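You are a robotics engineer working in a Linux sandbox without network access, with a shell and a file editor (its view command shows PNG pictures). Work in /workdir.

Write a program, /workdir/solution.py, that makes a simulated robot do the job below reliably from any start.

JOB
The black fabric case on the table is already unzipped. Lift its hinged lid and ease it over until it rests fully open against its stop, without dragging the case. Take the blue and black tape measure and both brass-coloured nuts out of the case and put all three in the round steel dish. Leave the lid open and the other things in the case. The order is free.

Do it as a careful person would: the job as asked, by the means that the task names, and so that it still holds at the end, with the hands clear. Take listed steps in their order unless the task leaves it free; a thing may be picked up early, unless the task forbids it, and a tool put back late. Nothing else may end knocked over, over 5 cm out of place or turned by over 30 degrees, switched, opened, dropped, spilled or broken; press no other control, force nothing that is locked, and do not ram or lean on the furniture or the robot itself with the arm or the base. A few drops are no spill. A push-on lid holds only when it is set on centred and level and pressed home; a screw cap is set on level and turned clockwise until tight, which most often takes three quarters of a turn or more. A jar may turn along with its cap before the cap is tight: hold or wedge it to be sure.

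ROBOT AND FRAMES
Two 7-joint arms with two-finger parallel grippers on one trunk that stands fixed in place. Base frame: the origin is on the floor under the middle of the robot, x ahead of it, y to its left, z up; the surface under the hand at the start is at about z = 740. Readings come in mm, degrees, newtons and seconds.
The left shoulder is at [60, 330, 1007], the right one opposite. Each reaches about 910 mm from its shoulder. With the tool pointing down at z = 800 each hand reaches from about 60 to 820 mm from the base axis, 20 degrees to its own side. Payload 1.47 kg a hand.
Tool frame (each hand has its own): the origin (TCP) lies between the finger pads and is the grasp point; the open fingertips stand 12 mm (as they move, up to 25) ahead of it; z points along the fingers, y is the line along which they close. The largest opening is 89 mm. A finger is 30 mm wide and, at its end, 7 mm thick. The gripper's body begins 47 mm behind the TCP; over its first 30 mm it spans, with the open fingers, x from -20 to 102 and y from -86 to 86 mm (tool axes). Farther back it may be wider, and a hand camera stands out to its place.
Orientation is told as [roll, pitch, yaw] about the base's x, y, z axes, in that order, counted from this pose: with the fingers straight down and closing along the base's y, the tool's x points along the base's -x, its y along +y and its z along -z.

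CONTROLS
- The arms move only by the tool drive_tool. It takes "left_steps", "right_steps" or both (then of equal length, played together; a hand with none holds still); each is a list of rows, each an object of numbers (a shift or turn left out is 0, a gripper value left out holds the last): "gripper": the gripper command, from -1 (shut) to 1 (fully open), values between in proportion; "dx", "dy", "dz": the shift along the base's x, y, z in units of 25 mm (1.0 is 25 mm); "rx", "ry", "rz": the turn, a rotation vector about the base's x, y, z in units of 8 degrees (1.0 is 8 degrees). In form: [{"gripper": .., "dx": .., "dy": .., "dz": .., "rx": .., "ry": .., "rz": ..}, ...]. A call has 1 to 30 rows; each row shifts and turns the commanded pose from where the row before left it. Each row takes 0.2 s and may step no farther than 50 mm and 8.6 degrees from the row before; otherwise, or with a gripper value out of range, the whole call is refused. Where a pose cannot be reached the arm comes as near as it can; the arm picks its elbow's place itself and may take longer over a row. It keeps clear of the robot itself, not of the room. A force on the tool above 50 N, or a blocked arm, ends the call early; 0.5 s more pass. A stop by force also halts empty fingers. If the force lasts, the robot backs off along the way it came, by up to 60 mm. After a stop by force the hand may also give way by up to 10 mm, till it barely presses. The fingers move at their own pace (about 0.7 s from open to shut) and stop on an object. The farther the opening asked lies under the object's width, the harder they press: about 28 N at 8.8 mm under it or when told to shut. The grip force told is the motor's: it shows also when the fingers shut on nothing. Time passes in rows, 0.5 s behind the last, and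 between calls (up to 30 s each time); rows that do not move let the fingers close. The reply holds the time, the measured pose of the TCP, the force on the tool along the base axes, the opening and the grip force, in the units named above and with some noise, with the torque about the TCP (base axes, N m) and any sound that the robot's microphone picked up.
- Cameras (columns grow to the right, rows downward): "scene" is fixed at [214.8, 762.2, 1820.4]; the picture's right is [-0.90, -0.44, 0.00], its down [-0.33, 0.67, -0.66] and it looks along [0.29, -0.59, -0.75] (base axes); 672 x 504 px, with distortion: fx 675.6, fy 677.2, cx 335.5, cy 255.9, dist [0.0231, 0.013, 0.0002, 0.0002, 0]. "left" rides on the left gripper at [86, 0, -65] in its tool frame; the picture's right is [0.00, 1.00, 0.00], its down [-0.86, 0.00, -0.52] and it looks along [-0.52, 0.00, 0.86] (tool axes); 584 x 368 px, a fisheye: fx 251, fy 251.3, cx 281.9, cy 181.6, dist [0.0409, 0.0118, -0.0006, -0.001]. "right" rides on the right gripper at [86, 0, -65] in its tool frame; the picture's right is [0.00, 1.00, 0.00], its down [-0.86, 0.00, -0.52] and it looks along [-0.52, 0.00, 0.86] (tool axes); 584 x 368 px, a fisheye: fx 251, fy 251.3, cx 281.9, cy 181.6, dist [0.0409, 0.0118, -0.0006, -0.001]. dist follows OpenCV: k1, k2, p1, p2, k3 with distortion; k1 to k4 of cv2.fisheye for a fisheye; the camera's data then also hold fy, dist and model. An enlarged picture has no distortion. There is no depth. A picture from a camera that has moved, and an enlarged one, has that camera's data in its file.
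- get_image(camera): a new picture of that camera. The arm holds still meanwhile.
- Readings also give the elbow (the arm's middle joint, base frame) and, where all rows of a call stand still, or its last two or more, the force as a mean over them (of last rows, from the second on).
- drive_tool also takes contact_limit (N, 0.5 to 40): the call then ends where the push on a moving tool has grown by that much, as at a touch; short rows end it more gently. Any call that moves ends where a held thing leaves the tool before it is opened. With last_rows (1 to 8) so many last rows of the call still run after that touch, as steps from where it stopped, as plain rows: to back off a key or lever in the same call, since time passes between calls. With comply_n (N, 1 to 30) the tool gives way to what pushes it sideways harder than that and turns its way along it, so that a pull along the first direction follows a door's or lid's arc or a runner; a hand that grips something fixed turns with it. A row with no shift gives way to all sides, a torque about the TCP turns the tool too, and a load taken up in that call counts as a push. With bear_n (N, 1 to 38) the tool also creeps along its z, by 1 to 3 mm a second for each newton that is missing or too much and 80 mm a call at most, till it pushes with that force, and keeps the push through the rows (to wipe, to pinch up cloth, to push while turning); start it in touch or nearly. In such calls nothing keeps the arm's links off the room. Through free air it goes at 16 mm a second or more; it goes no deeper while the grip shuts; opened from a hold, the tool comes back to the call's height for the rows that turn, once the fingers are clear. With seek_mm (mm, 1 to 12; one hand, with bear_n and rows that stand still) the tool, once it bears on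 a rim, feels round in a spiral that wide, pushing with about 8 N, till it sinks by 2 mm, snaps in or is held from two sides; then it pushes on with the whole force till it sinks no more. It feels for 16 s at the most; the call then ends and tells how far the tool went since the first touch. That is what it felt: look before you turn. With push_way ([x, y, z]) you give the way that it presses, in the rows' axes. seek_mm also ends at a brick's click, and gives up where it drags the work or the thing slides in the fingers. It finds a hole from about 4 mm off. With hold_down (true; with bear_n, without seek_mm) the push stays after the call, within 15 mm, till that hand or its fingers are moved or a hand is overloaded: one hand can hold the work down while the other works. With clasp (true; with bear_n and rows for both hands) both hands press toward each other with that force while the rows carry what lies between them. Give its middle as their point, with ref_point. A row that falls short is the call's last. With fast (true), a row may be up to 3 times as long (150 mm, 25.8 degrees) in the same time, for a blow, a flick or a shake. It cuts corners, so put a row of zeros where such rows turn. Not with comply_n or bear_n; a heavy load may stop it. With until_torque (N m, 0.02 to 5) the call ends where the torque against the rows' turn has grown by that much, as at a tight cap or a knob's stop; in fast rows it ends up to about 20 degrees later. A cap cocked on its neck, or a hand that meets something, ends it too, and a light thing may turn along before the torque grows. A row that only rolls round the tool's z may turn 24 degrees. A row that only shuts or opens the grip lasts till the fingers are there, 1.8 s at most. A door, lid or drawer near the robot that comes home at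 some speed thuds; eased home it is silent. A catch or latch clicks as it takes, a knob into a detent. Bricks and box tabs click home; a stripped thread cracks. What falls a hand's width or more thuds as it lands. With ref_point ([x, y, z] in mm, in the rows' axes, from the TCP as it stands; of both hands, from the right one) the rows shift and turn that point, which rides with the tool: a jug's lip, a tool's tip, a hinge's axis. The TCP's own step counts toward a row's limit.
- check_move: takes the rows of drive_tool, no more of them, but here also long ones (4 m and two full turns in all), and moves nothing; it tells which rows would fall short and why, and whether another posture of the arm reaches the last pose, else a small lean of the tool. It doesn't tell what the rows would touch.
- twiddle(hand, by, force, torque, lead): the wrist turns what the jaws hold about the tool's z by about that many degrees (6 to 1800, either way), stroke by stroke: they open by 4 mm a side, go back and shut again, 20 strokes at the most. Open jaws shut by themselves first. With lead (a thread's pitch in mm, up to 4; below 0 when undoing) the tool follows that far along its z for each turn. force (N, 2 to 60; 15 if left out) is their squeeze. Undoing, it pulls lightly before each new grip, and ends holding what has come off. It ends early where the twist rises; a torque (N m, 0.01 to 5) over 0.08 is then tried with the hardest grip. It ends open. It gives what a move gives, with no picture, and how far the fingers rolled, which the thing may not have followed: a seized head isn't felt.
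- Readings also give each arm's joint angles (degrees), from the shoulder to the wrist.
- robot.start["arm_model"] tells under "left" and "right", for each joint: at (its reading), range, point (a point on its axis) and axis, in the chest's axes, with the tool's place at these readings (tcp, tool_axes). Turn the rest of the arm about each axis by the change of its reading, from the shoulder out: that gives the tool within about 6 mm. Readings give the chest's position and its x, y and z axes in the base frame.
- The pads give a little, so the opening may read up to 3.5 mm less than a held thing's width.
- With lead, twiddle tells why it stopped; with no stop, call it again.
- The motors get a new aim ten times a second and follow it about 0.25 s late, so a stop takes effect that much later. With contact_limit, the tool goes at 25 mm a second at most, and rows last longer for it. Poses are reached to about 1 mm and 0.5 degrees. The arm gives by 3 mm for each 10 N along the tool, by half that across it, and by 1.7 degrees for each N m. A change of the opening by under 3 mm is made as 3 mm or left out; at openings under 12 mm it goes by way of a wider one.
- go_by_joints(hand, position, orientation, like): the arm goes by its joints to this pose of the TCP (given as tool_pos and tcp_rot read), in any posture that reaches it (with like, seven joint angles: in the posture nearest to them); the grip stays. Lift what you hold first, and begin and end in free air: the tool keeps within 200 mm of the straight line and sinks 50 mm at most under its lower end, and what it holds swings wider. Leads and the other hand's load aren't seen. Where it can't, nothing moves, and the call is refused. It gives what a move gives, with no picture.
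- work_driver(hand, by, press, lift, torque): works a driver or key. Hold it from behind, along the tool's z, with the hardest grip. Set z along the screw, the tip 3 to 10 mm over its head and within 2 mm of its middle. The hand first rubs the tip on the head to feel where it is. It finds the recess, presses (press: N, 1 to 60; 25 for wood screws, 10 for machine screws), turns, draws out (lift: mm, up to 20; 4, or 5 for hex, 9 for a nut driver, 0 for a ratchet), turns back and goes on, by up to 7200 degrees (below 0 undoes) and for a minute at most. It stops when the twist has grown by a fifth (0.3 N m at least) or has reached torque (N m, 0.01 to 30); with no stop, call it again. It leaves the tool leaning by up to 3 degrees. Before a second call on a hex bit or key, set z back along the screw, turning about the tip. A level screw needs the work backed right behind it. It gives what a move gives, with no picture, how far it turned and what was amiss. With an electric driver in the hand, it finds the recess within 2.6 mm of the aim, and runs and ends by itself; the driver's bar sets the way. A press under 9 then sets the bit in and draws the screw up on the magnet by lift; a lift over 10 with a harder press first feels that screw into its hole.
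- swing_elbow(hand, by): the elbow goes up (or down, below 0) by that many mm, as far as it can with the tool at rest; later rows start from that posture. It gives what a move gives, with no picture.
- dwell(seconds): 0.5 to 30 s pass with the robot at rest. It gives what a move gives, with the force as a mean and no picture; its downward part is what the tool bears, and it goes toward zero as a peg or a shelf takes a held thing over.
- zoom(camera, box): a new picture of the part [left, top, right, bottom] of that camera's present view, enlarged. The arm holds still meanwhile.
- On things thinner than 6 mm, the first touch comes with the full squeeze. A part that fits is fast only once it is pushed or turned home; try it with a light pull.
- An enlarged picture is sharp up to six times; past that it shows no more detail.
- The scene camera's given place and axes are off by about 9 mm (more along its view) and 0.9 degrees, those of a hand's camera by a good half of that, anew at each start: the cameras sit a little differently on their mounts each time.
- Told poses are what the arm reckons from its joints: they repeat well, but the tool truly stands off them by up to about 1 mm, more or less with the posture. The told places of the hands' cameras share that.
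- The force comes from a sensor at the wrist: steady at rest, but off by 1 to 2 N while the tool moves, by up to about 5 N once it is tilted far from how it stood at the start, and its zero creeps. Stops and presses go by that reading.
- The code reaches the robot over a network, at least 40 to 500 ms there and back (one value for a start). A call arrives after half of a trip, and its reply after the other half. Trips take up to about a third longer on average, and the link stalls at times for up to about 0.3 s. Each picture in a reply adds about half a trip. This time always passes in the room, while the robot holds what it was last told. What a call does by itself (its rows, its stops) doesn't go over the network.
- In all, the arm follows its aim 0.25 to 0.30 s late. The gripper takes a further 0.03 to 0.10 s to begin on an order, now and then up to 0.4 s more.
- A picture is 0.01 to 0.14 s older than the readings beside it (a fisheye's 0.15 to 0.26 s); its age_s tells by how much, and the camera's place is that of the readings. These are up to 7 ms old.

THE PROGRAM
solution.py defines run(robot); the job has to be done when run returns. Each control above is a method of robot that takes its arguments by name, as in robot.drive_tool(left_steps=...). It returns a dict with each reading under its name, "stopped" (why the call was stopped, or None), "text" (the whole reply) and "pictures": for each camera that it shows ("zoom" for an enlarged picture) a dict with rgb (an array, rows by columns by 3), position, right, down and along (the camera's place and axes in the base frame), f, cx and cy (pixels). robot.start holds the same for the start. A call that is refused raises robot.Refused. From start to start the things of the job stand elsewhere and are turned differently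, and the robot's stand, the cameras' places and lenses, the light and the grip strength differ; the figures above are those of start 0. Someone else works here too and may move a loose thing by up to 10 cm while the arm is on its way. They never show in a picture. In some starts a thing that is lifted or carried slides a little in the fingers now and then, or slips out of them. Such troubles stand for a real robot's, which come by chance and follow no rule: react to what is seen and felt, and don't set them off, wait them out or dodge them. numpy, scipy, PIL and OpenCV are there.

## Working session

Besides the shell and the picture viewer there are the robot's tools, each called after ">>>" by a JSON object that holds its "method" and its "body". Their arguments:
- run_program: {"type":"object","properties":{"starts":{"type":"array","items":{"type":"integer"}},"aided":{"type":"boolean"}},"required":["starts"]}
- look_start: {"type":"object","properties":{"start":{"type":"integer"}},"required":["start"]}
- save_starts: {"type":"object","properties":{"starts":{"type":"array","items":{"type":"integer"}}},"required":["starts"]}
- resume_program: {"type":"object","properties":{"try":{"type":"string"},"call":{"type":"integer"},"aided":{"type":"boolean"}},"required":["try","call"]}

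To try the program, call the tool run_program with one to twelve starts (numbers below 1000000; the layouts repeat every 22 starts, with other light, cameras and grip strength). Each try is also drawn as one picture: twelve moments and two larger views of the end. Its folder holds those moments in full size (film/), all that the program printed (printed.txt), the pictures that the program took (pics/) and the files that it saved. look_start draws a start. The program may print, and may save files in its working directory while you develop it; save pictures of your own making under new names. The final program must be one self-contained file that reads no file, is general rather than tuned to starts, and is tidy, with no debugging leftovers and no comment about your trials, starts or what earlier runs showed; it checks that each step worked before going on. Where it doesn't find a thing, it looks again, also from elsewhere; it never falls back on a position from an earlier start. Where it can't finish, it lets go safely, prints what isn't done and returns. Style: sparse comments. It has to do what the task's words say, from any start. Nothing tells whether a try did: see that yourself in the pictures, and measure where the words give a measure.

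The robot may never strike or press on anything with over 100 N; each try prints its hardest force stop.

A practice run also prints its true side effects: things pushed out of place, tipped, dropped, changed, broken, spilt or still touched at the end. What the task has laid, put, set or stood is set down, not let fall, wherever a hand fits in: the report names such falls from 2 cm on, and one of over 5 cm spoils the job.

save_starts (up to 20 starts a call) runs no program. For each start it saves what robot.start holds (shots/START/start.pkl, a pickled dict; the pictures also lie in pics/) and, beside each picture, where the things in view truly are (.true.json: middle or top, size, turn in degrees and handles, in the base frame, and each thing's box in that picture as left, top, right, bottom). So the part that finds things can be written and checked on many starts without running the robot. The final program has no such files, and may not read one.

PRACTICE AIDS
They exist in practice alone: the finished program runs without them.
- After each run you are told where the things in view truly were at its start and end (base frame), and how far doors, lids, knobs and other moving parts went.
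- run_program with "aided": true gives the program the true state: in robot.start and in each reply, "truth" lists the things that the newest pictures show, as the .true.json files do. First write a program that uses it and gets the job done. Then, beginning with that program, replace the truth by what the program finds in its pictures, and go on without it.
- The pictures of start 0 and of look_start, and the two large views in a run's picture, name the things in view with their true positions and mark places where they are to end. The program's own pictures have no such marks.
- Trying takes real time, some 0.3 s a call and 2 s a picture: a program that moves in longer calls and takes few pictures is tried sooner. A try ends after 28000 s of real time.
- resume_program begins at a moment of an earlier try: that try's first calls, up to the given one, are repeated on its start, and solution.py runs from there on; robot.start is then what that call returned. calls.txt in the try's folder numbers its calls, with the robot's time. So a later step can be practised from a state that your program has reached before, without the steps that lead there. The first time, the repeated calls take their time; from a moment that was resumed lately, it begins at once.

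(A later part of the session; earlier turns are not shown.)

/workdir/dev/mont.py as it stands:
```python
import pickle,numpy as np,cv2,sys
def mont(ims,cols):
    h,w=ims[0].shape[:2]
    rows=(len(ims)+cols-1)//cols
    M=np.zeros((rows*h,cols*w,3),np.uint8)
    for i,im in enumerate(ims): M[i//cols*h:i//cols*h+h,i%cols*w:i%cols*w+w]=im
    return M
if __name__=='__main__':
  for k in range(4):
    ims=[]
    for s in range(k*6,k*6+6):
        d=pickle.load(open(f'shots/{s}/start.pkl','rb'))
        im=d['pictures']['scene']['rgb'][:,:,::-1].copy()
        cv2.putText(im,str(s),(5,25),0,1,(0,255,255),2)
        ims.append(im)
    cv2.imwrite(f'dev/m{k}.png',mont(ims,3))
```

```bash
cd /workdir/dev; cat src/1_shapes.py; cat src/3_hand.py
```

```text
"""Open the zip case and move the tape measure and both brass nuts into the steel dish.

Lengths are in mm, angles in degrees, places in the robot's base frame.
"""
from dataclasses import dataclass, replace
from itertools import product

import cv2
import numpy as np
from scipy.optimize import least_squares, minimize
from scipy.spatial.transform import Rotation

TABLE = 740.0
UP = np.array([0.0, 0.0, 1.0])
TOOL_DOWN = np.diag([-1.0, 1.0, -1.0])
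CAMERA_ON_TOOL = np.array([86.0, 0.0, -65.0])
FULL_OPENING = 89.0


class Trouble(Exception):
    """A step cannot be done."""


# ---------------------------------------------------------------- geometry

def unit(v):
    return v / np.maximum(np.linalg.norm(v, axis=-1, keepdims=True), 1e-9)


def level(angle):
    return np.array([np.cos(np.radians(angle)), np.sin(np.radians(angle)), 0.0])


def azimuth(v):
    return np.degrees(np.arctan2(v[1], v[0]))


def wrap(angle):
    return (angle + 180.0) % 360.0 - 180.0


def apart(a, b):
    """Horizontal distance."""
    return np.linalg.norm((np.asarray(a)[..., :2] - np.asarray(b)[..., :2]), axis=-1)


def at_height(p, z):
    return np.array([p[0], p[1], z], float)


def spin(rotvec):
    return cv2.Rodrigues(np.radians(np.asarray(rotvec, float)))[0]


def attitude(heading, lean=0.0, towards=0.0):
    """Tool axes with the camera on the side `heading` and the fingers leaning `towards` an azimuth."""
    return spin(lean * level(towards - 90)) @ spin((heading - 180) * UP) @ TOOL_DOWN


def swing_and_heading(axes):
    pivot = np.cross(-UP, axes[:, 2])
    swing = unit(pivot) * np.degrees(np.arctan2(np.linalg.norm(pivot), -axes[2, 2]))
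    return swing, azimuth(spin(-swing) @ axes[:, 0])


def circle(radius, count):
    a = np.linspace(0, 2 * np.pi, count, endpoint=False)
    return radius * np.c_[np.cos(a), np.sin(a), np.zeros(count)]


def rounded_rectangle(half, radius, per_corner=5):
    quarter = np.linspace(0, 90, per_corner)
    signs = ((1, 1), (-1, 1), (-1, -1), (1, -1))
    return np.array([np.r_[np.multiply(sign, np.subtract(half, radius)), 0] + radius * level(90 * k + a)
                     for k, sign in enumerate(signs) for a in quarter])


def box_distance(points, half, radius=0.0):
    q = np.abs(points) - np.asarray(half) + radius
    return np.linalg.norm(np.maximum(q, 0), axis=-1) + np.minimum(q.max(axis=-1), 0) - radius


def extruded(across, along):
    return box_distance(np.stack([across, along], -1) + 1e3, (1e3, 1e3))


def lattice(*ranges):
    return np.array(list(product(*ranges)), float)


# ---------------------------------------------------------------- the things

@dataclass
class Case:
    """Tray and lid; `yaw` is the way of the hinge's axis, about which the lid opens by `angle`."""
    x: float
    y: float
    yaw: float
    angle: float

    HALF = (138.5, 88.5)
    CORNER = 32.0
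    RIM, FLOOR, WALL = 28.0, 3.0, 7.0
    HINGE = np.array([0.0, -91.0, 29.0])
    LID_MIDDLE, LID_EDGE, LID_INNER, LID_OUTER = 91.0, 180.0, 2.0, 15.0
    STOP = 170.0

    @property
    def origin(self):
        return np.array([self.x, self.y, TABLE])

    @property
    def axes(self):
        return spin(self.yaw * UP)

    @property
    def hinge(self):
        return self.origin + self.axes @ self.HINGE

    @property
    def lid_axes(self):
        """Columns: along the hinge, towards the free edge, out of the lid's outer face."""
        return self.axes @ spin([self.angle, 0, 0])

    def bodies(self):
        """Corner points of the tray and of the lid."""
        ring = rounded_rectangle(self.HALF, self.CORNER)
        tray = np.vstack([ring, ring + self.RIM * UP])
        lid = np.vstack([ring + [0, self.LID_MIDDLE, h] for h in (self.LID_INNER, self.LID_OUTER)])
        return [self.origin + tray @ self.axes.T, self.hinge + lid @ self.lid_axes.T]

    def outside(self, points):
        """Horizontal distance from the tray's outer wall, negative within it."""
        return box_distance(((points - self.origin) @ self.axes)[..., :2], self.HALF, self.CORNER)

    def distance(self, points):
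        wall = extruded(np.abs(self.outside(points) + self.WALL / 2) - self.WALL / 2, points[..., 2] - TABLE - self.RIM)
        q = (points - self.hinge) @ self.lid_axes - [0, self.LID_MIDDLE, (self.LID_INNER + self.LID_OUTER) / 2]
        lid = extruded(box_distance(q[..., :2], self.HALF, self.CORNER),
                       np.abs(q[..., 2]) - (self.LID_OUTER - self.LID_INNER) / 2)
        return np.minimum(wall, lid)

    def lid_surface(self, p):
        """Height of the open lid's inner face at p, or None beside the lid."""
        normal = self.lid_axes[:, 2]
        if normal[2] > -0.9:
            return None
        q = p + UP * (self.LID_INNER - (p - self.hinge) @ normal) / normal[2]
        inside = box_distance(((q - self.hinge) @ self.lid_axes)[:2] - [0, self.LID_MIDDLE], self.HALF, self.CORNER) < 0
        return q[2] if inside else None


@dataclass
class Dish:
    x: float
    y: float

    RIM_RADIUS, FLOOR_RADIUS, RIM, FLOOR = 73.5, 61.0, 41.0, 13.5

    @property
    def origin(self):
        return np.array([self.x, self.y, TABLE])

    def holds(self, thing):
        return apart(thing.centre, self.origin) < self.FLOOR_RADIUS and thing.bottom < TABLE + self.FLOOR + 15

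    def distance(self, points):
        z = points[..., 2] - TABLE
        wall = np.interp(z, [self.FLOOR, self.RIM], [self.FLOOR_RADIUS, self.RIM_RADIUS - 3]) + 2
        return extruded(np.abs(apart(points, self.origin) - wall) - 2, z - self.RIM - 1)


@dataclass
class Thing:
    """A nut or the tape measure; the last of `axes` is the nut's bore or the normal of the tape's faces."""
    kind: str
    centre: np.ndarray
    axes: np.ndarray

    HALVES = {"tape": np.array([36.0, 33.5, 16.5]), "nut": np.array([11.5, 11.5, 5.5])}
    ROUNDING = {"tape": 20.0, "nut": 11.5}

    @property
    def half(self):
        return self.HALVES[self.kind]

    @property
    def on_edge(self):
        return abs(self.axes[2, 2]) < 0.7

    @property
    def bottom(self):
        tilt = min(abs(self.axes[2, 2]), 1.0)
        return self.centre[2] - self.half[2] * tilt - self.half[1] * np.sqrt(1 - tilt ** 2)

    def points(self):
        ring = rounded_rectangle(self.half[:2], self.ROUNDING[self.kind], 4)
        return self.centre + np.vstack([ring + s * self.half[2] * UP for s in (-1, 0, 1)]) @ self.axes.T

    def distance(self, points):
        q = (points - self.centre) @ self.axes
        return extruded(box_distance(q[..., :2], self.half[:2], self.ROUNDING[self.kind]), np.abs(q[..., 2]) - self.half[2])


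def clearance(points, obstacles):
    return np.min([o.distance(points).min(axis=-1) for o in obstacles], axis=0)


# ---------------------------------------------------------------- the gripper, in tool axes

def link_angle(opening):
    return np.arccos((opening / 2 - 9) / 55)


def fingertip(opening):
    """How far the fingertips stand ahead of the TCP."""
    return 55 * np.sin(link_angle(opening)) - 29.9


def finger_bodies(opening):
    """Corner points of the pad and of the bar behind it, for both fingers."""
    y, z = opening / 2, fingertip(opening)
    pad = lattice((-16, 16), (y, y + 7), (z - 39, z))
    bar = lattice((-8, 8), (y + 7, y + 13.5), (z - 42, z - 9))
    return [part * [1, side, 1] for side in (-1, 1) for part in (pad, bar)]


def knuckle(opening):
    a = link_angle(opening) - np.radians(25.5)
    return 35 + 57 * np.cos(a), 57 * np.sin(a) - 91


def gripper_points(opening):
    y, z = opening / 2, fingertip(opening)
    links = np.linspace((y + 17, z - 45), knuckle(opening), 4)
    side = np.vstack([
        lattice((-16, -8, 0, 8, 16), (y, y + 7), z - np.array([0, 8, 16, 26, 39])),
        lattice((-8, 8), (y + 13.5,), z - np.array([8, 16, 26, 39])),
        [(x, *link) for x in (-7, 7) for link in links],
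        lattice((-25, 0, 25), (8, 30, 50), (-47, -80)),
        lattice((-55,), (17,), (-80, -120)),
        lattice((-38, 0, 38), (45,), (-150, -200)),
        [(94, 13, -62), (109, 13, -85), (75, 13, -75)]])
    return np.vstack([side, side * [1, -1, 1]])
# ---------------------------------------------------------------- moving a hand

class Hand:
    REACH = (175.0, 632.0)
    HEADING_RANGE = 140.0

    def __init__(self, robot, side):
        self.robot, self.side = robot, side
        self.sign = 1 if side == "left" else -1
        self.reply = robot.start
        self.shoulder = np.add(robot.start["chest position"], robot.start["arm_model"][side]["point"][0])
        self.camera = HandCamera()
        self.holding = False

    @property
    def place(self):
        return np.array(self.reply[f"{self.side}_tool_pos"], float)

    @property
    def axes(self):
        return Rotation.from_euler("xyz", self.reply[f"{self.side}_tcp_rot"], degrees=True).as_matrix() @ TOOL_DOWN

    @property
    def opening(self):
        return self.reply[f"{self.side}_gripper_width"]

    @property
    def force(self):
        return np.array(self.reply[f"{self.side}_contact_force"], float)

    def outward(self, place):
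        return azimuth(place - self.shoulder)

    def stretch(self, place, axes):
        """Least distance of the wrist joint from the shoulder at this pose."""
        gap = self.shoulder - (place - 247 * axes[:, 2])
        along = gap @ axes[:, 2]
        return np.hypot(np.linalg.norm(gap - along * axes[:, 2]) - 76, along)

    def reaches(self, place, axes):
        twist = wrap(swing_and_heading(axes)[1] - self.outward(place))
        return self.REACH[0] < self.stretch(place, axes) < self.REACH[1] and abs(twist) < self.HEADING_RANGE

    def drive(self, rows, **options):
        """Runs the rows; returns why they were stopped, if they were."""
        for first in range(0, len(rows), 30):
            self.reply = self.robot.drive_tool(**{f"{self.side}_steps": rows[first:first + 30]}, **options)
            if self.reply["stopped"]:
                return self.reply["stopped"]
        return None

    def follow(self, poses, **options):
        """Goes through the poses (place, axes, opening or None), one a row."""
        rows, place, axes = [], self.place, self.axes
        for next_place, next_axes, opening in poses:
            step = np.r_[(next_place - place) / 25, Rotation.from_matrix(next_axes @ axes.T).as_rotvec(degrees=True) / 8]
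            count = max(1, int(np.ceil(max(np.linalg.norm(step[:3]) / 1.9, np.linalg.norm(step[3:])))))
            row = dict(zip(("dx", "dy", "dz", "rx", "ry", "rz"), map(float, step / count)))
            if opening is not None:
                row["gripper"] = self.command(opening)
            rows += [dict(row) for _ in range(count)]
            place, axes = next_place, next_axes
        return self.drive(rows, **options)

    def move(self, *stops, step=30.0, opening=None, **options):
        """Goes straight from stop (place, axes) to stop, turning the way that the last joint allows."""
        place = self.place
        swing, heading = swing_and_heading(self.axes)
        expected = self.outward(place) + self.sign * self.reply[f"{self.side}_joint angles"][6]
        state = np.r_[place, swing, expected + wrap(heading - expected)]
        poses = []
        for place, axes in stops:
            swing, heading = swing_and_heading(axes)
            goal = np.r_[place, swing, self.outward(place) + wrap(heading - self.outward(place))]
            change = goal - state
            rows = max(np.linalg.norm(change[:3]) / step, np.linalg.norm(change[3:]) / min(7.5, step / 3))
            for s in np.linspace(state, goal, max(1, int(np.ceil(rows))) + 1)[1:]:
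                poses.append((s[:3], spin(s[3:6]) @ attitude(s[6]), opening))
            state = goal
        return self.follow(poses, **options)

    def travel(self, place, axes, height, step=35.0, opening=None):
        """Goes up to the height if below it, across, and down to the pose."""
        stops = []
        if self.place[2] < height - 2:
            stops.append((at_height(self.place, height), self.axes))
        if place[2] < height - 2:
            stops.append((at_height(place, height), axes))
        return self.move(*stops, (place, axes), step=step, opening=opening)

    def shift(self, by, step=20.0, **options):
        return self.move((self.place + by, self.axes), step=step, **options)

    def is_at(self, place, axes):
        return np.linalg.norm(self.place - place) < 4 and np.linalg.norm(self.axes - axes) < 0.06

    @staticmethod
    def command(opening):
        return float(np.clip(2 * opening / FULL_OPENING - 1, -1, 1))

    def grip(self, opening):
        return self.drive([{"gripper": self.command(opening)}, {}, {}])

    def look(self):
        picture = self.robot.get_image(camera=self.side)["pictures"][self.side]
        return self.camera.view(picture, self.place, self.axes, self.opening)
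```

```bash
cd /workdir/dev; cat src/4_plan.py; cat aided_job.py aided_vision.py
```

```text
# ---------------------------------------------------------------- planning

HOVER = 75.0


@dataclass
class Grasp:
    hand: Hand
    place: np.ndarray
    axes: np.ndarray
    opening: float
    width: float
    cost: float
    room: float = 0.0


def lid_path(case, end, tilt, overshoot):
    """Poses that keep the lid's corner loosely between the pads from where it stands to its stop, and let it go."""
    upright = attitude(case.yaw + 90 + 90 * end, tilt, case.yaw + 90 + 90 * end)
    thickness = Case.LID_OUTER - Case.LID_INNER
    last = Case.STOP + overshoot

    def pose(angle, out=0.0):
        roll = np.clip(angle - 90, -30, 48)
        skew = np.radians(angle - 90 - roll)
        radius = np.interp(angle, [130, Case.STOP], [166, 178])
        opening = max(np.interp(angle, [case.angle, case.angle + 12], [58, 28]), thickness + 15 + 42 * abs(np.sin(skew)))
        resting = Case.LID_OUTER - (opening / 2 - (Case.LID_EDGE - radius) * np.sin(skew)) / np.cos(skew)
        height = np.interp(angle, [case.angle, case.angle + 30], [(Case.LID_INNER + Case.LID_OUTER) / 2, resting])
        place = case.hinge + replace(case, angle=angle).lid_axes @ [105 * end, radius + out, height]
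        return place, spin(roll * level(case.yaw)) @ upright, opening

    angles = np.r_[np.arange(case.angle, last - 12, 2.0), np.arange(max(case.angle, last - 12), last + 0.1, 0.75)]
    place, axes, opening = pose(case.angle)
    back = -unit(axes[:, 2] - case.lid_axes[:, 2] * (axes[:, 2] @ case.lid_axes[:, 2]))
    entry = [(place + d * back, axes, opening) for d in np.arange(95, -1, -5)]
    return entry, [pose(a) for a in angles] + [pose(last, out) for out in np.arange(3, 46, 3)]


def plan_lid(hands, case, dish, overshoot):
    """The hand, the way in and the arc that open the lid with most reach to spare."""
    plans = []
    for hand, end, tilt in product(hands, (-1, 1), (45, 30, 15)):
        entry, arc = lid_path(case, end, tilt, overshoot)
        poses = entry[::4] + arc[::4] + arc[-1:]
        if not all(hand.reaches(place, axes) for place, axes, _ in poses):
            continue
        points = np.vstack([place + gripper_points(opening) @ axes.T for place, axes, opening in poses])
        if points[:, 2].min() > TABLE + 8 and dish.distance(points).min() > 8:
            plans.append((max(hand.stretch(*pose[:2]) for pose in poses) - 2 * tilt, hand, entry, arc))
    return min(plans, key=lambda plan: plan[0])[1:] if plans else None


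def grasp_attitudes(hand, thing):
    """Yields (axes, width between the pads, cost) for the ways to close on the thing."""
    outward = hand.outward(thing.centre)
    if thing.kind == "nut":
        ways = [(outward + 90 + turn, 21.0, 0.0) for turn in range(-90, 90, 15)]
    elif thing.on_edge:
        ways = [(azimuth(thing.axes[:, 2]), 2 * thing.half[2], 0.0)]
    else:
        ways = [(azimuth(thing.axes[:, k]) + turn, 2 * thing.half[k] + abs(turn) / 5, abs(turn) / 3 - 2 * k)
                for k in (0, 1) for turn in (0, -15, 15, -30, 30)]
    for (closing, width, cost), side in product(ways, (-90, 90)):
        heading = closing + side
        twist = wrap(heading - outward)
        forward = level(heading) * np.sign(np.cos(np.radians(twist)) + 1e-6)
        sideways = level(closing) * np.sign(level(closing) @ level(outward) + 1e-6)
        for lean, tip in product(range(0, 51, 4), (0, 6, 12, 18)):
            way = lean * forward + tip * sideways
            axes = attitude(heading, np.linalg.norm(way), azimuth(way))
            if thing.kind == "tape" and thing.on_edge and tip == 0:
                normal = thing.axes[:, 2] * np.sign(thing.axes[:, 2] @ axes[:, 1])
                axes = spin(np.degrees(np.cross(axes[:, 1], normal))) @ axes
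            yield axes, width, cost + 0.25 * lean + 1.2 * tip + abs(twist) / 30


def plan_grasp(hand, thing, obstacles, clutter):
    """The cheapest way for this hand to take the thing; clutter(points) tells how much lies unmodelled under them."""
    if thing.kind == "nut":
        fits = [(44, 0, 0, 0.0), (36, 0, 0, 2.0), (30, 0, 0, 5.0)]
        fits += [(opening, dx, dy, 5.0) for opening, dx, dy in product((36,), (-8, 0, 8), (-5, 0, 5)) if dx or dy]
    elif thing.on_edge:
        fits = [(62, 0, 0, 0.0), (50, 0, 0, 3.0), (50, 0, -5, 5.0), (50, 0, 5, 5.0)]
    else:
        fits = [(FULL_OPENING, 0, dy, abs(dy) / 2) for dy in (0, -5, 5)]
    best = None
    for axes, width, base_cost in sorted(grasp_attitudes(hand, thing), key=lambda way: way[2]):
        if best and base_cost > best.cost:
            break
        for opening, dx, dy, extra in fits:
            if thing.kind == "tape" and thing.on_edge:
                place = thing.centre + axes @ [0, dy, -12]
            else:
                tips = lattice((-16, 16), (-opening / 2 - 7, opening / 2 + 7), (fingertip(opening),)) @ axes.T
                place = thing.centre - axes @ [dx + np.clip(-30 * axes[2, 0], -7, 7), dy, fingertip(width) - 4]
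                lift = 2.0 if thing.kind == "nut" else 3.0 + fingertip(width) - fingertip(opening)
                rise = thing.bottom + lift - place[2] - tips[:, 2].min()
                place = place + rise * (UP if thing.kind == "nut" else axes[:, 2] / axes[2, 2])
            if not all(hand.reaches(place + h * UP, axes) for h in (0, HOVER + 25)):
                break
            points = place + gripper_points(opening) @ axes.T
            room = clearance(np.vstack([points + h * UP for h in (0, 12, 30)]), obstacles)
            low = points[points[:, 2] < thing.bottom + 12]
            cost = base_cost + extra + 1.5 * max(0, 7 - room) + 4 * max(0, 2 - room) + 25 * clutter(low)
            if best is None or cost < best.cost:
                best = Grasp(hand, place, axes, opening, width, cost, room)
    return best


def plan_set_down(hand, thing, dish, placed, more_to_come):
    """Pose at which the held thing stands on the dish's floor, clear of the wall and of what lies there already."""
    obstacles = [dish] + placed
    floor = dish.origin + Dish.FLOOR * UP
    grid = lattice(np.arange(-54, 55, 4), np.arange(-54, 55, 4), (0,))
    grid = floor + grid[apart(grid, np.zeros(2)) <= 54]
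    free = np.min([o.distance(grid + 8 * UP) for o in obstacles], axis=0)
    spots = grid[free > thing.half[2]]
    if not len(spots):
        spots = grid[np.argsort(-free)[:20]]
    raised = (thing.centre[2] - thing.bottom) * UP
    shape = np.vstack([hand.place + gripper_points(min(hand.opening + 9, FULL_OPENING)) @ hand.axes.T, thing.points()])
    shape = shape[shape[:, 2] < thing.bottom + 95] - thing.centre
    facing = wrap(hand.outward(floor) - swing_and_heading(hand.axes)[1])
    best = None
    for twist in range(-120, 121, 15):
        turn = spin((facing + twist) * UP)
        axes, offset = turn @ hand.axes, raised + turn @ (hand.place - thing.centre)
        room = clearance(spots[:, None] + raised + shape @ turn.T, obstacles)
        score = 3 * np.minimum(room, 7) + 0.2 * np.minimum(room, 14) - abs(twist) / 25
        if more_to_come:
            taken = replace(thing, centre=raised, axes=turn @ thing.axes)
            score += 0.7 * np.minimum(taken.distance(grid[None, ::3] + 8 * UP - spots[:, None]), free[::3]).max(axis=1)
        for i in np.argsort(-score)[:40]:
            if best and score[i] <= best[0]:
                break
            if all(hand.reaches(spots[i] + offset + h * UP, axes) for h in (0, HOVER)):
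                best = (score[i], spots[i] + offset, axes, replace(thing, centre=spots[i] + raised, axes=turn @ thing.axes))
    return best[1:] if best else None


def view_pose(hand, target, distance, slant=0.0, side=0.0):
    """A pose that shows the target from `distance`, `slant` off the vertical towards the azimuth `side`."""
    eye = target + distance * (UP * np.cos(np.radians(slant)) + level(side) * np.sin(np.radians(slant)))
    for back in (0, 15, 30, 45):
        outward = hand.outward(target)
        tilt = spin(back * level(outward - 90))
        for lean in (20, 10, 30, 0):
            axes = tilt @ spin(0.7 * slant * level(side + 90)) @ attitude(outward, lean, outward)
            place = target + tilt @ (eye - target) - axes @ CAMERA_ON_TOOL
            if hand.reaches(place, axes):
                return place, axes
    return None
import pickle
class Rec:
    def __init__(s, robot):
        s._r=robot; s.start=robot.start; s.Refused=robot.Refused; s.last=robot.start; s.truth=robot.start.get('truth'); s.n=0; s.tag=''; s.known=[]
        pickle.dump(robot.start,open('start.pkl','wb'))
    def drive_tool(s,**k):
        r=s.last=s._r.drive_tool(**k); h='left' if 'left_steps' in k else 'right'
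        print(f"  [{s.tag}] t{r['t']} {h} {r[h+'_tool_pos']} {r[h+'_tcp_rot']} F{r[h+'_contact_force']} w{r[h+'_gripper_width']} g{r[h+'_finger_force']} q4,6,7 {[r[h+'_joint angles'][i] for i in (3,5,6)]}", *[l.replace('the force on the tool changed by as much as was asked; the commanded pose now lies on the row\'s line, as far along as the tool got','TOUCH') for l in r['text'].split('\n') if not l.startswith(('t:','left','right','chest'))])
        return r
    def get_image(s,camera):
        r=s._r.get_image(camera=camera); s.truth=r.get('truth'); s.n+=1
        for t in s.truth:
            if t['name'] in ('axle nut','tape measure','parts dish','zip case','kit hex key','spoke key','magnet disc'):
                key=(t['name'],*t['centre'])
                if not any(k[0]==key[0] and np.linalg.norm(np.subtract(k[1:],key[1:]))<2.5 for k in s.known):
                    s.known.append(key)
                    if s.n>8: print('TRUTH',s.n,s.tag,t['name'],t['centre'],t['yaw'],t['tilt'],t['foot_top_z'])
        pickle.dump(dict(pic=r['pictures'][camera],cam=camera,tag=s.tag,truth=s.truth,state={k:v for k,v in s.last.items() if k not in('pictures','truth')}),open(f'p{s.n:02d}_{s.tag}.pkl','wb'))
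        return r
def true_things(truth):
    out=[]
    for t in truth:
        if t['name']=='axle nut': out.append(Thing('nut',np.array(t['centre'])+[0,0,.5],np.eye(3)))
        if t['name']=='tape measure':
            c=np.array(t['centre']); u=level(t['yaw'])
            if t['foot_top_z'][1]-t['foot_top_z'][0]>50: out.append(Thing('tape',c,np.c_[u,UP,np.cross(u,UP)]))
            else: out.append(Thing('tape',c,spin(t['yaw']*UP)))
    return out
def true_case(truth):
    l=[t for t in truth if t['name']=='case lid'][0]; yaw=azimuth(l['axis']); c=np.array(l['pivot'])+91*level(yaw+90)
    return Case(c[0],c[1],yaw,l['now'])
def true_dish(truth):
    d=[t for t in truth if t['name']=='parts dish']
    return Dish(*d[0]['centre'][:2]) if d else None
def run(robot):
    robot=Rec(robot); left,right=hands=[Hand(robot,s) for s in ('left','right')]
    case=true_case(robot.truth); dish=true_dish(robot.truth)
    def park(h,z=1000):
        p=np.array([330,h.sign*470,1060.]); h.travel(p,attitude(h.outward(p)),z)
    robot.tag='park'
    left.travel(*view_pose(left,case.origin,400,25,case.yaw+90),1000); left.look()
    left.travel(*view_pose(left,dish.origin,380),1000); left.look()
    park(left); left.look()
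    hand,entry,arc=plan_lid(hands,case,dish,2.0)
    robot.tag='lidlook'
    hand.travel(*view_pose(hand,dish.origin,380),1000); hand.look()
    hand.travel(*view_pose(hand,case.origin,400),1000); hand.look()
    hand.travel(*entry[0][:2],1000,opening=entry[0][2]); hand.look()
    case=true_case(robot.truth); hand,entry,arc=plan_lid(hands,case,dish,2.0)
    robot.tag='lid'
    hand.follow(entry,contact_limit=6); hand.look()
    hand.follow(arc,contact_limit=8)
    hand.shift(110*UP); hand.look(); case=true_case(robot.truth); print(case)
    park(hand,900)
    placed=[]
    for n in range(7):
        robot.tag='look'
        left.travel(*view_pose(left,case.origin,270),880,opening=89); left.look(); case=true_case(robot.truth)
        todo=[t for t in true_things(robot.truth) if not dish.holds(t)]
        if not todo:
            left.travel(*view_pose(left,dish.origin,300),880,opening=89); left.look(); dish=true_dish(robot.truth)
            todo=[t for t in true_things(robot.truth) if not dish.holds(t)]
            if not todo: break
        thing=sorted(todo,key=lambda t:t.kind!='tape')[0]
        if thing.kind=='tape':
            for side in (90,-90):
                left.travel(*view_pose(left,thing.centre,220,30,left.outward(thing.centre)+side),850); left.look()
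        for k in range(3):
            things=true_things(robot.truth); thing=min([t for t in things if t.kind==thing.kind],key=lambda t:apart(t.centre,thing.centre))
            g=plan_grasp(left,thing,[case,dish]+[t for t in things if t is not thing],lambda p:0)
            print(thing.kind,thing.centre,'grasp',g.place.round(1),np.round(swing_and_heading(g.axes)[0],1),round(swing_and_heading(g.axes)[1]),g.opening,round(g.cost,1),round(g.room,1))
            robot.tag='hover_'+thing.kind
            left.travel(g.place+HOVER*UP,g.axes,850,opening=g.opening); left.look()
            if min(apart(t.centre,thing.centre) for t in true_things(robot.truth) if t.kind==thing.kind)<2: break
            print('MOVED')
        robot.tag='down_'+thing.kind
        left.move((g.place+(25 if thing.kind=='nut' else 50)*UP,g.axes),step=15); left.look()
        if min(apart(t.centre,thing.centre) for t in true_things(robot.truth) if t.kind==thing.kind)>2: print('MOVED LATE'); continue
        left.move((g.place+2*UP,g.axes),step=4,contact_limit=4)
        if thing.kind=='nut':
            left.shift(-8*UP,step=.8,contact_limit=2.5); left.shift(2.5*UP,step=2)
        else: left.move((g.place,g.axes))
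        left.look()
        if min(apart(t.centre,thing.centre) for t in true_things(robot.truth) if t.kind==thing.kind)>2: print('MOVED VERY LATE'); continue
        left.grip(0); left.look()
        rel=left.axes.T@(thing.centre-left.place); relR=left.axes.T@thing.axes
        held=lambda: replace(thing,centre=left.place+left.axes@rel,axes=left.axes@relR)
        robot.tag='lift_'+thing.kind
        left.shift(15*UP,step=5); left.shift((TABLE+75-held().bottom)*UP,step=15); left.look()
        if left.opening<10: print('LOST'); continue
        lost=False
        for k in range(3):
            place,axes,spot=plan_set_down(left,held(),dish,placed,len(placed)<2)
            robot.tag='carry_'+thing.kind
            left.move((at_height(place,left.place[2]),axes),step=25); left.look()
            if left.opening<10 or left.reply['stopped']: lost=True; break
            d=true_dish(robot.truth); moved=apart(d.origin,dish.origin)>2; dish=d
            if not moved: break
            print('DISH MOVED'); placed=[t for t in true_things(robot.truth) if dish.holds(t)]
        if lost:
            print('LOST'); robot.tag='lost'; left.travel(*view_pose(left,left.place*[1,1,0]+TABLE*UP,300),880,opening=89); left.look(); continue
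        robot.tag='set_'+thing.kind
        if not left.move((place+5*UP,axes),step=5,contact_limit=4): left.shift(-12*UP,step=1,contact_limit=2.5)
        left.look()
        left.grip(left.opening+10); left.shift(85*UP,step=15); robot.tag='done_'+thing.kind; left.look()
        placed=[t for t in true_things(robot.truth) if dish.holds(t)]; print('placed',[(t.kind,t.centre-dish.origin) for t in placed],'meant',spot.centre-dish.origin)
    park(left,900); print('.'*2500)
class HandCamera:
    def view(self, picture, place, axes, opening):
        return picture
```

```bash
cd /workdir/runs; ls; for s in 0 1; do echo == $s; grep -E "set_|TRUTH|placed|carry|done" 008_start$s/printed.txt | cut -c1-260; done
```

```text
003_start1
004_start2
005_start2
006_start2
007_start11
008_start0
008_start1
008_start16
008_start3
008_start5
008_start7
== 0
TRUTH 16 lift_tape tape measure [785.0, 139.0, 849.0] 10.0 0 [815.0, 883.0]
  [carry_tape] t84.9 left [351.9, 144.3, 860.4] [0.0, 15.6, 142.6] F[-0.1, 0.0, -3.3] w32.0 g27.6 q4,6,7 [163.7, 25.4, 11.9]
TRUTH 17 carry_tape tape measure [354.0, 142.0, 849.0] -37.0 1 [816.0, 883.0]
  [set_tape] t88.3 left [351.5, 145.5, 803.7] [0.3, 15.9, 142.8] F[0.0, -0.2, -3.2] w32.0 g28.1 q4,6,7 [166.5, 8.3, 9.6]
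  [set_tape] t90.4 left [351.2, 145.1, 798.8] [0.3, 15.9, 142.7] F[0.2, -0.3, -3.3] w32.0 g28.1 q4,6,7 [166.6, 6.8, 9.0] stopped in row 7 (left hand): TOUCH
TRUTH 18 set_tape tape measure [353.0, 143.0, 788.0] -37.0 0 [754.0, 822.0]
  [set_tape] t92.2 left [351.3, 145.1, 798.9] [0.3, 16.0, 142.7] F[0.1, -0.3, -0.7] w41.8 g0.0 q4,6,7 [166.6, 6.8, 9.0]
  [set_tape] t94.1 left [351.3, 145.2, 884.1] [0.3, 16.0, 142.7] F[0.2, -0.4, -0.5] w41.8 g0.0 q4,6,7 [162.7, 30.9, 10.8]
placed [('tape', array([18., 22., 47.]))] meant [18. 22. 47.]
TRUTH 22 down_nut axle nut [698.0, 163.0, 748.0] -90.0 0 [743.0, 754.0]
TRUTH 28 lift_nut axle nut [698.0, 163.0, 822.0] -90.0 0 [816.0, 827.0]
  [carry_nut] t122.8 left [337.6, 90.6, 842.2] [0.1, 0.3, 97.8] F[0.3, 0.2, -0.2] w21.2 g27.7 q4,6,7 [148.3, 39.4, -37.7]
TRUTH 29 carry_nut axle nut [337.0, 90.0, 822.0] -157.0 0 [817.0, 828.0]
  [set_nut] t126.2 left [338.3, 90.3, 784.3] [-0.3, 0.1, 97.9] F[0.1, 0.2, 0.0] w21.2 g27.7 q4,6,7 [150.4, 27.4, -42.4]
  [set_nut] t128.5 left [338.3, 90.6, 779.5] [-0.3, 0.1, 97.9] F[0.0, 0.2, 0.3] w21.2 g27.7 q4,6,7 [150.5, 26.4, -43.1] stopped in row 8 (left hand): TOUCH
TRUTH 30 set_nut axle nut [338.0, 90.0, 760.0] -156.0 0 [754.0, 765.0]
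  [set_nut] t130.3 left [338.3, 90.6, 779.5] [-0.3, 0.1, 97.9] F[0.0, 0.2, -0.1] w31.3 g0.1 q4,6,7 [150.5, 26.4, -43.1]
  [set_nut] t132.3 left [337.9, 90.8, 865.0] [-0.3, 0.1, 97.9] F[-0.2, 0.2, 0.1] w31.3 g0.1 q4,6,7 [147.0, 43.8, -36.3]
placed [('tape', array([18., 22., 47.])), ('nut', array([  2. , -31. ,  19.5]))] meant [  2. -30.  19.]
TRUTH 37 lift_nut axle nut [762.0, 99.0, 820.0] -80.0 1 [815.0, 826.0]
  [carry_nut] t155.9 left [297.6, 112.3, 850.4] [0.5, 12.8, -172.1] F[1.5, -4.3, 12.0] w19.1 g28.0 q4,6,7 [161.0, 39.2, 83.7]
TRUTH 38 carry_nut tape measure [303.0, 142.0, 792.0] -74.0 28 [749.0, 835.0]
TRUTH 38 carry_nut parts dish [332.0, 124.0, 769.0] -87.0 12 [727.0, 811.0]
TRUTH 38 carry_nut axle nut [333.0, 93.0, 772.0] -156.0 12 [764.0, 780.0]
TRUTH 38 carry_nut axle nut [296.0, 112.0, 828.0] -53.0 1 [822.0, 833.0]
  [carry_nut] t161.3 left [354.4, 155.5, 843.7] [0.2, 11.8, 53.0] F[1.5, 0.9, 0.9] w19.1 g28.7 q4,6,7 [147.6, 57.8, -65.9]
TRUTH 39 carry_nut tape measure [324.0, 149.0, 787.0] -111.0 1 [754.0, 821.0]
TRUTH 39 carry_nut parts dish [315.0, 126.0, 761.0] -123.0 0 [740.0, 782.0]
TRUTH 39 carry_nut axle nut [297.0, 109.0, 759.0] 163.0 0 [754.0, 765.0]
TRUTH 39 carry_nut axle nut [355.0, 157.0, 822.0] 173.0 6 [815.0, 829.0]
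  [carry_nut] t165.2 left [345.2, 107.5, 849.7] [0.4, 12.0, 141.3] F[0.6, 5.0, 14.9] w19.1 g27.8 q4,6,7 [157.0, 31.5, 27.0]
TRUTH 40 carry_nut tape measure [324.0, 91.0, 790.0] -73.0 14 [748.0, 832.0]
TRUTH 40 carry_nut parts dish [316.0, 120.0, 770.0] -123.0 14 [725.0, 816.0]
TRUTH 40 carry_nut axle nut [293.0, 81.0, 761.0] 144.0 14 [752.0, 769.0]
TRUTH 40 carry_nut axle nut [344.0, 108.0, 828.0] -99.0 6 [821.0, 835.0]
  [set_nut] t166.7 left [345.1, 105.7, 849.1] [0.5, 12.1, 141.4] F[-0.3, 0.0, -0.7] w19.1 g28.1 q4,6,7 [157.0, 31.1, 27.2] stopped in row 2 (left hand): TOUCH
TRUTH 41 set_nut tape measure [319.0, 112.0, 787.0] -76.0 1 [754.0, 821.0]
TRUTH 41 set_nut axle nut [292.0, 87.0, 759.0] 145.0 0 [754.0, 765.0]
  [set_nut] t168.4 left [345.4, 105.6, 849.6] [0.5, 12.1, 141.4] F[-0.2, 0.0, -0.4] w29.5 g0.1 q4,6,7 [156.9, 31.2, 27.1]
  [set_nut] t170.4 left [346.0, 106.1, 935.4] [0.5, 12.2, 141.4] F[0.0, -0.2, -1.0] w29.5 g0.0 q4,6,7 [150.1, 51.3, 26.2]
TRUTH 42 done_nut axle nut [349.0, 119.0, 764.0] -110.0 90 [749.0, 778.0]
placed [('tape', array([ 3., -8., 47.])), ('nut', array([-24. , -33. ,  19.5])), ('nut', array([33. , -1. , 24.5]))] meant [ 25. -12.  19.]
== 1
TRUTH 16 lift_tape tape measure [785.0, 140.0, 850.0] 10.0 0 [816.0, 883.0]
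  [carry_tape] t77.3 left [492.8, -88.3, 861.1] [-0.1, 16.2, 133.4] F[0.6, 0.0, -2.9] w32.0 g28.0 q4,6,7 [111.1, 31.3, -15.2]
TRUTH 17 carry_tape tape measure [495.0, -90.0, 849.0] -46.0 0 [816.0, 883.0]
  [set_tape] t80.3 left [492.4, -86.8, 802.4] [0.0, 16.1, 133.4] F[-0.3, 0.3, -2.8] w32.0 g27.7 q4,6,7 [112.3, 24.4, -19.9]
  [set_tape] t82.4 left [492.3, -87.6, 799.0] [0.0, 16.1, 133.3] F[0.0, 0.4, -2.1] w32.0 g28.4 q4,6,7 [112.1, 24.0, -20.0] stopped in row 8 (left hand): TOUCH
TRUTH 18 set_tape tape measure [495.0, -89.0, 787.0] -46.0 0 [754.0, 821.0]
  [set_tape] t83.9 left [492.2, -87.5, 798.9] [-0.1, 16.1, 133.3] F[0.1, 0.3, 0.4] w41.6 g0.1 q4,6,7 [112.2, 24.0, -20.0]
  [set_tape] t85.7 left [492.2, -86.9, 884.5] [-0.1, 16.2, 133.3] F[0.0, 0.2, 0.0] w41.6 g0.1 q4,6,7 [110.5, 34.4, -14.0]
placed [('tape', array([22., 19., 47.]))] meant [22. 18. 47.]
TRUTH 25 lift_nut axle nut [755.0, 178.0, 821.0] -87.0 1 [816.0, 827.0]
  [carry_nut] t106.2 left [439.7, -108.9, 840.9] [-0.2, 4.2, 178.6] F[-0.3, 1.1, -0.8] w19.2 g28.0 q4,6,7 [102.1, 49.4, 36.6]
TRUTH 26 carry_nut tape measure [470.0, -137.0, 788.0] 14.0 3 [754.0, 822.0]
TRUTH 26 carry_nut axle nut [438.0, -109.0, 821.0] -62.0 1 [815.0, 827.0]
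  [set_nut] t107.9 left [439.7, -109.6, 827.8] [-0.1, 4.2, 178.5] F[0.3, 0.6, -0.5] w19.2 g28.3 q4,6,7 [102.5, 47.8, 36.1] stopped in row 5 (left hand): TOUCH
TRUTH 27 set_nut tape measure [474.0, -140.0, 787.0] 13.0 1 [754.0, 821.0]
TRUTH 27 set_nut axle nut [438.0, -109.0, 808.0] -62.0 1 [802.0, 814.0]
  [set_nut] t109.4 left [439.8, -109.4, 827.9] [-0.1, 4.2, 178.5] F[0.5, 1.3, 0.1] w29.2 g0.1 q4,6,7 [102.5, 47.8, 36.2]
  [set_nut] t111.2 left [439.1, -109.5, 912.8] [-0.1, 4.2, 178.5] F[-0.2, 0.7, -0.2] w29.6 g0.0 q4,6,7 [97.9, 58.4, 39.3]
TRUTH 28 done_nut axle nut [438.0, -110.0, 759.0] -56.0 0 [754.0, 765.0]
placed [('tape', array([  3., -33.,  47.])), ('nut', array([-35. ,  -2. ,  19.5]))] meant [-34.  -2.  19.]
TRUTH 34 lift_nut axle nut [761.0, 101.0, 821.0] -80.0 1 [815.0, 827.0]
  [carry_nut] t133.1 left [479.9, -84.3, 844.0] [-0.2, 11.9, 133.4] F[0.0, 0.3, -0.1] w19.2 g28.3 q4,6,7 [110.4, 34.9, -13.5]
TRUTH 35 carry_nut axle nut [479.0, -82.0, 821.0] -108.0 1 [815.0, 827.0]
  [set_nut] t136.2 left [480.0, -82.6, 785.6] [-0.1, 11.9, 133.1] F[0.0, 0.2, -0.2] w19.2 g27.5 q4,6,7 [111.4, 27.6, -16.9]
  [set_nut] t137.9 left [480.3, -82.7, 782.3] [-0.1, 11.9, 133.0] F[0.2, 0.2, 0.4] w19.2 g28.5 q4,6,7 [111.4, 27.3, -17.1] stopped in row 6 (left hand): TOUCH
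TRUTH 36 set_nut axle nut [479.0, -81.0, 760.0] -108.0 1 [754.0, 765.0]
  [set_nut] t139.4 left [480.3, -82.7, 782.3] [-0.1, 11.9, 133.0] F[0.3, 0.2, 0.2] w29.6 g0.1 q4,6,7 [111.4, 27.3, -17.1]
  [set_nut] t141.2 left [480.0, -82.5, 867.2] [-0.2, 12.0, 133.0] F[0.4, 0.5, -0.6] w29.6 g0.1 q4,6,7 [109.8, 37.7, -12.2]
placed [('tape', array([  3., -33.,  47.])), ('nut', array([-35. ,  -2. ,  19.5])), ('nut', array([ 6. , 27. , 19.5]))] meant [ 6. 26. 19.]
```

```bash
cd /workdir; cat dev/cam.py; cat dev/view.py; ls runs/008_start0/*.pkl | xargs -n1 basename | tr '\n' ' '; python3 dev/view.py runs/008_start0/p0[1-9]*.pkl -c 3 -s 1
```

```text
import numpy as np, cv2
def project(p,X):
    X=np.asarray(X,float); d=X-np.array(p['position'])
    x=d@np.array(p['right']); y=d@np.array(p['down']); z=d@np.array(p['along'])
    k=p.get('dist'); fy=p.get('fy',p['f'])
    if p.get('model')=='fisheye':
        r=np.hypot(x,y)+1e-9; t=np.arctan2(r,z); s=t*(1+k[0]*t**2+k[1]*t**4+k[2]*t**6+k[3]*t**8)/r
        u,v=x*s,y*s
    else:
        u,v=x/z,y/z
        if k is not None:
            r2=u*u+v*v; s=1+k[0]*r2+k[1]*r2**2+k[4]*r2**3
            u,v=u*s+2*k[2]*u*v+k[3]*(r2+2*u*u),v*s+k[2]*(r2+2*v*v)+2*k[3]*u*v
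    return np.stack([p['cx']+p['f']*u,p['cy']+fy*v],-1)
def rays(p,uv):
    uv=np.asarray(uv,float); u=(uv[...,0]-p['cx'])/p['f']; v=(uv[...,1]-p['cy'])/p.get('fy',p['f']); k=p.get('dist')
    if p.get('model')=='fisheye':
        r=np.hypot(u,v)+1e-9; t=r.copy()
        for _ in range(8): t=r/(1+k[0]*t**2+k[1]*t**4+k[2]*t**6+k[3]*t**8)
        x,y,z=u/r*np.sin(t),v/r*np.sin(t),np.cos(t)
    else:
        x,y=u,v
        if k is not None:
            for _ in range(6):
                r2=x*x+y*y; s=1+k[0]*r2+k[1]*r2**2; x,y=u/s,v/s
        z=np.ones_like(x)
    d=x[...,None]*np.array(p['right'])+y[...,None]*np.array(p['down'])+z[...,None]*np.array(p['along'])
    return d/np.linalg.norm(d,axis=-1,keepdims=True)
def onplane(p,uv,z):
    d=rays(p,uv); o=np.array(p['position']); return o+d*((z-o[2])/d[...,2])[...,None]
import pickle,sys,numpy as np,cv2
sys.path.insert(0,'/workdir/dev')
from mont import mont
import argparse
ap=argparse.ArgumentParser(); ap.add_argument('f',nargs='+'); ap.add_argument('-c',type=int,default=2); ap.add_argument('-s',type=float,default=1.5); ap.add_argument('-g',type=float,default=0.7); ap.add_argument('-o',default='/workdir/dev/v.png')
a=ap.parse_args()
ims=[]
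for f in a.f:
    if f.endswith('.pkl'): im=pickle.load(open(f,'rb'))['pic']['rgb'][:,:,::-1]
    else: im=cv2.imread(f)
    im=(255*(im/255.)**a.g).astype(np.uint8)
    im=cv2.resize(im,None,fx=a.s,fy=a.s,interpolation=cv2.INTER_CUBIC if a.s>1 else cv2.INTER_AREA)
    cv2.putText(im,f.split('/')[-1][:-4],(5,20),0,.6,(0,255,255),2); ims.append(im)
h=max(i.shape[0] for i in ims); w=max(i.shape[1] for i in ims)
ims=[cv2.copyMakeBorder(i,0,h-i.shape[0],0,w-i.shape[1],cv2.BORDER_CONSTANT) for i in ims]
cv2.imwrite(a.o,mont(ims,a.c))
p01_park.pkl p02_park.pkl p03_park.pkl p04_lidlook.pkl p05_lidlook.pkl p06_lidlook.pkl p07_lid.pkl p08_lid.pkl p09_look.pkl p10_look.pkl p11_look.pkl p12_hover_tape.pkl p13_down_tape.pkl p14_down_tape.pkl p15_down_tape.pkl p16_lift_tape.pkl p17_carry_tape.pkl p18_set_tape.pkl p19_done_tape.pkl p20_look.pkl p21_hover_nut.pkl p22_down_nut.pkl p23_look.pkl p24_hover_nut.pkl p25_down_nut.pkl p26_down_nut.pkl p27_down_nut.pkl p28_lift_nut.pkl p29_carry_nut.pkl p30_set_nut.pkl p31_done_nut.pkl p32_look.pkl p33_hover_nut.pkl p34_down_nut.pkl p35_down_nut.pkl p36_down_nut.pkl p37_lift_nut.pkl p38_carry_nut.pkl p39_carry_nut.pkl p40_carry_nut.pkl p41_set_nut.pkl p42_done_nut.pkl p43_look.pkl p44_look.pkl start.pkl 
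```

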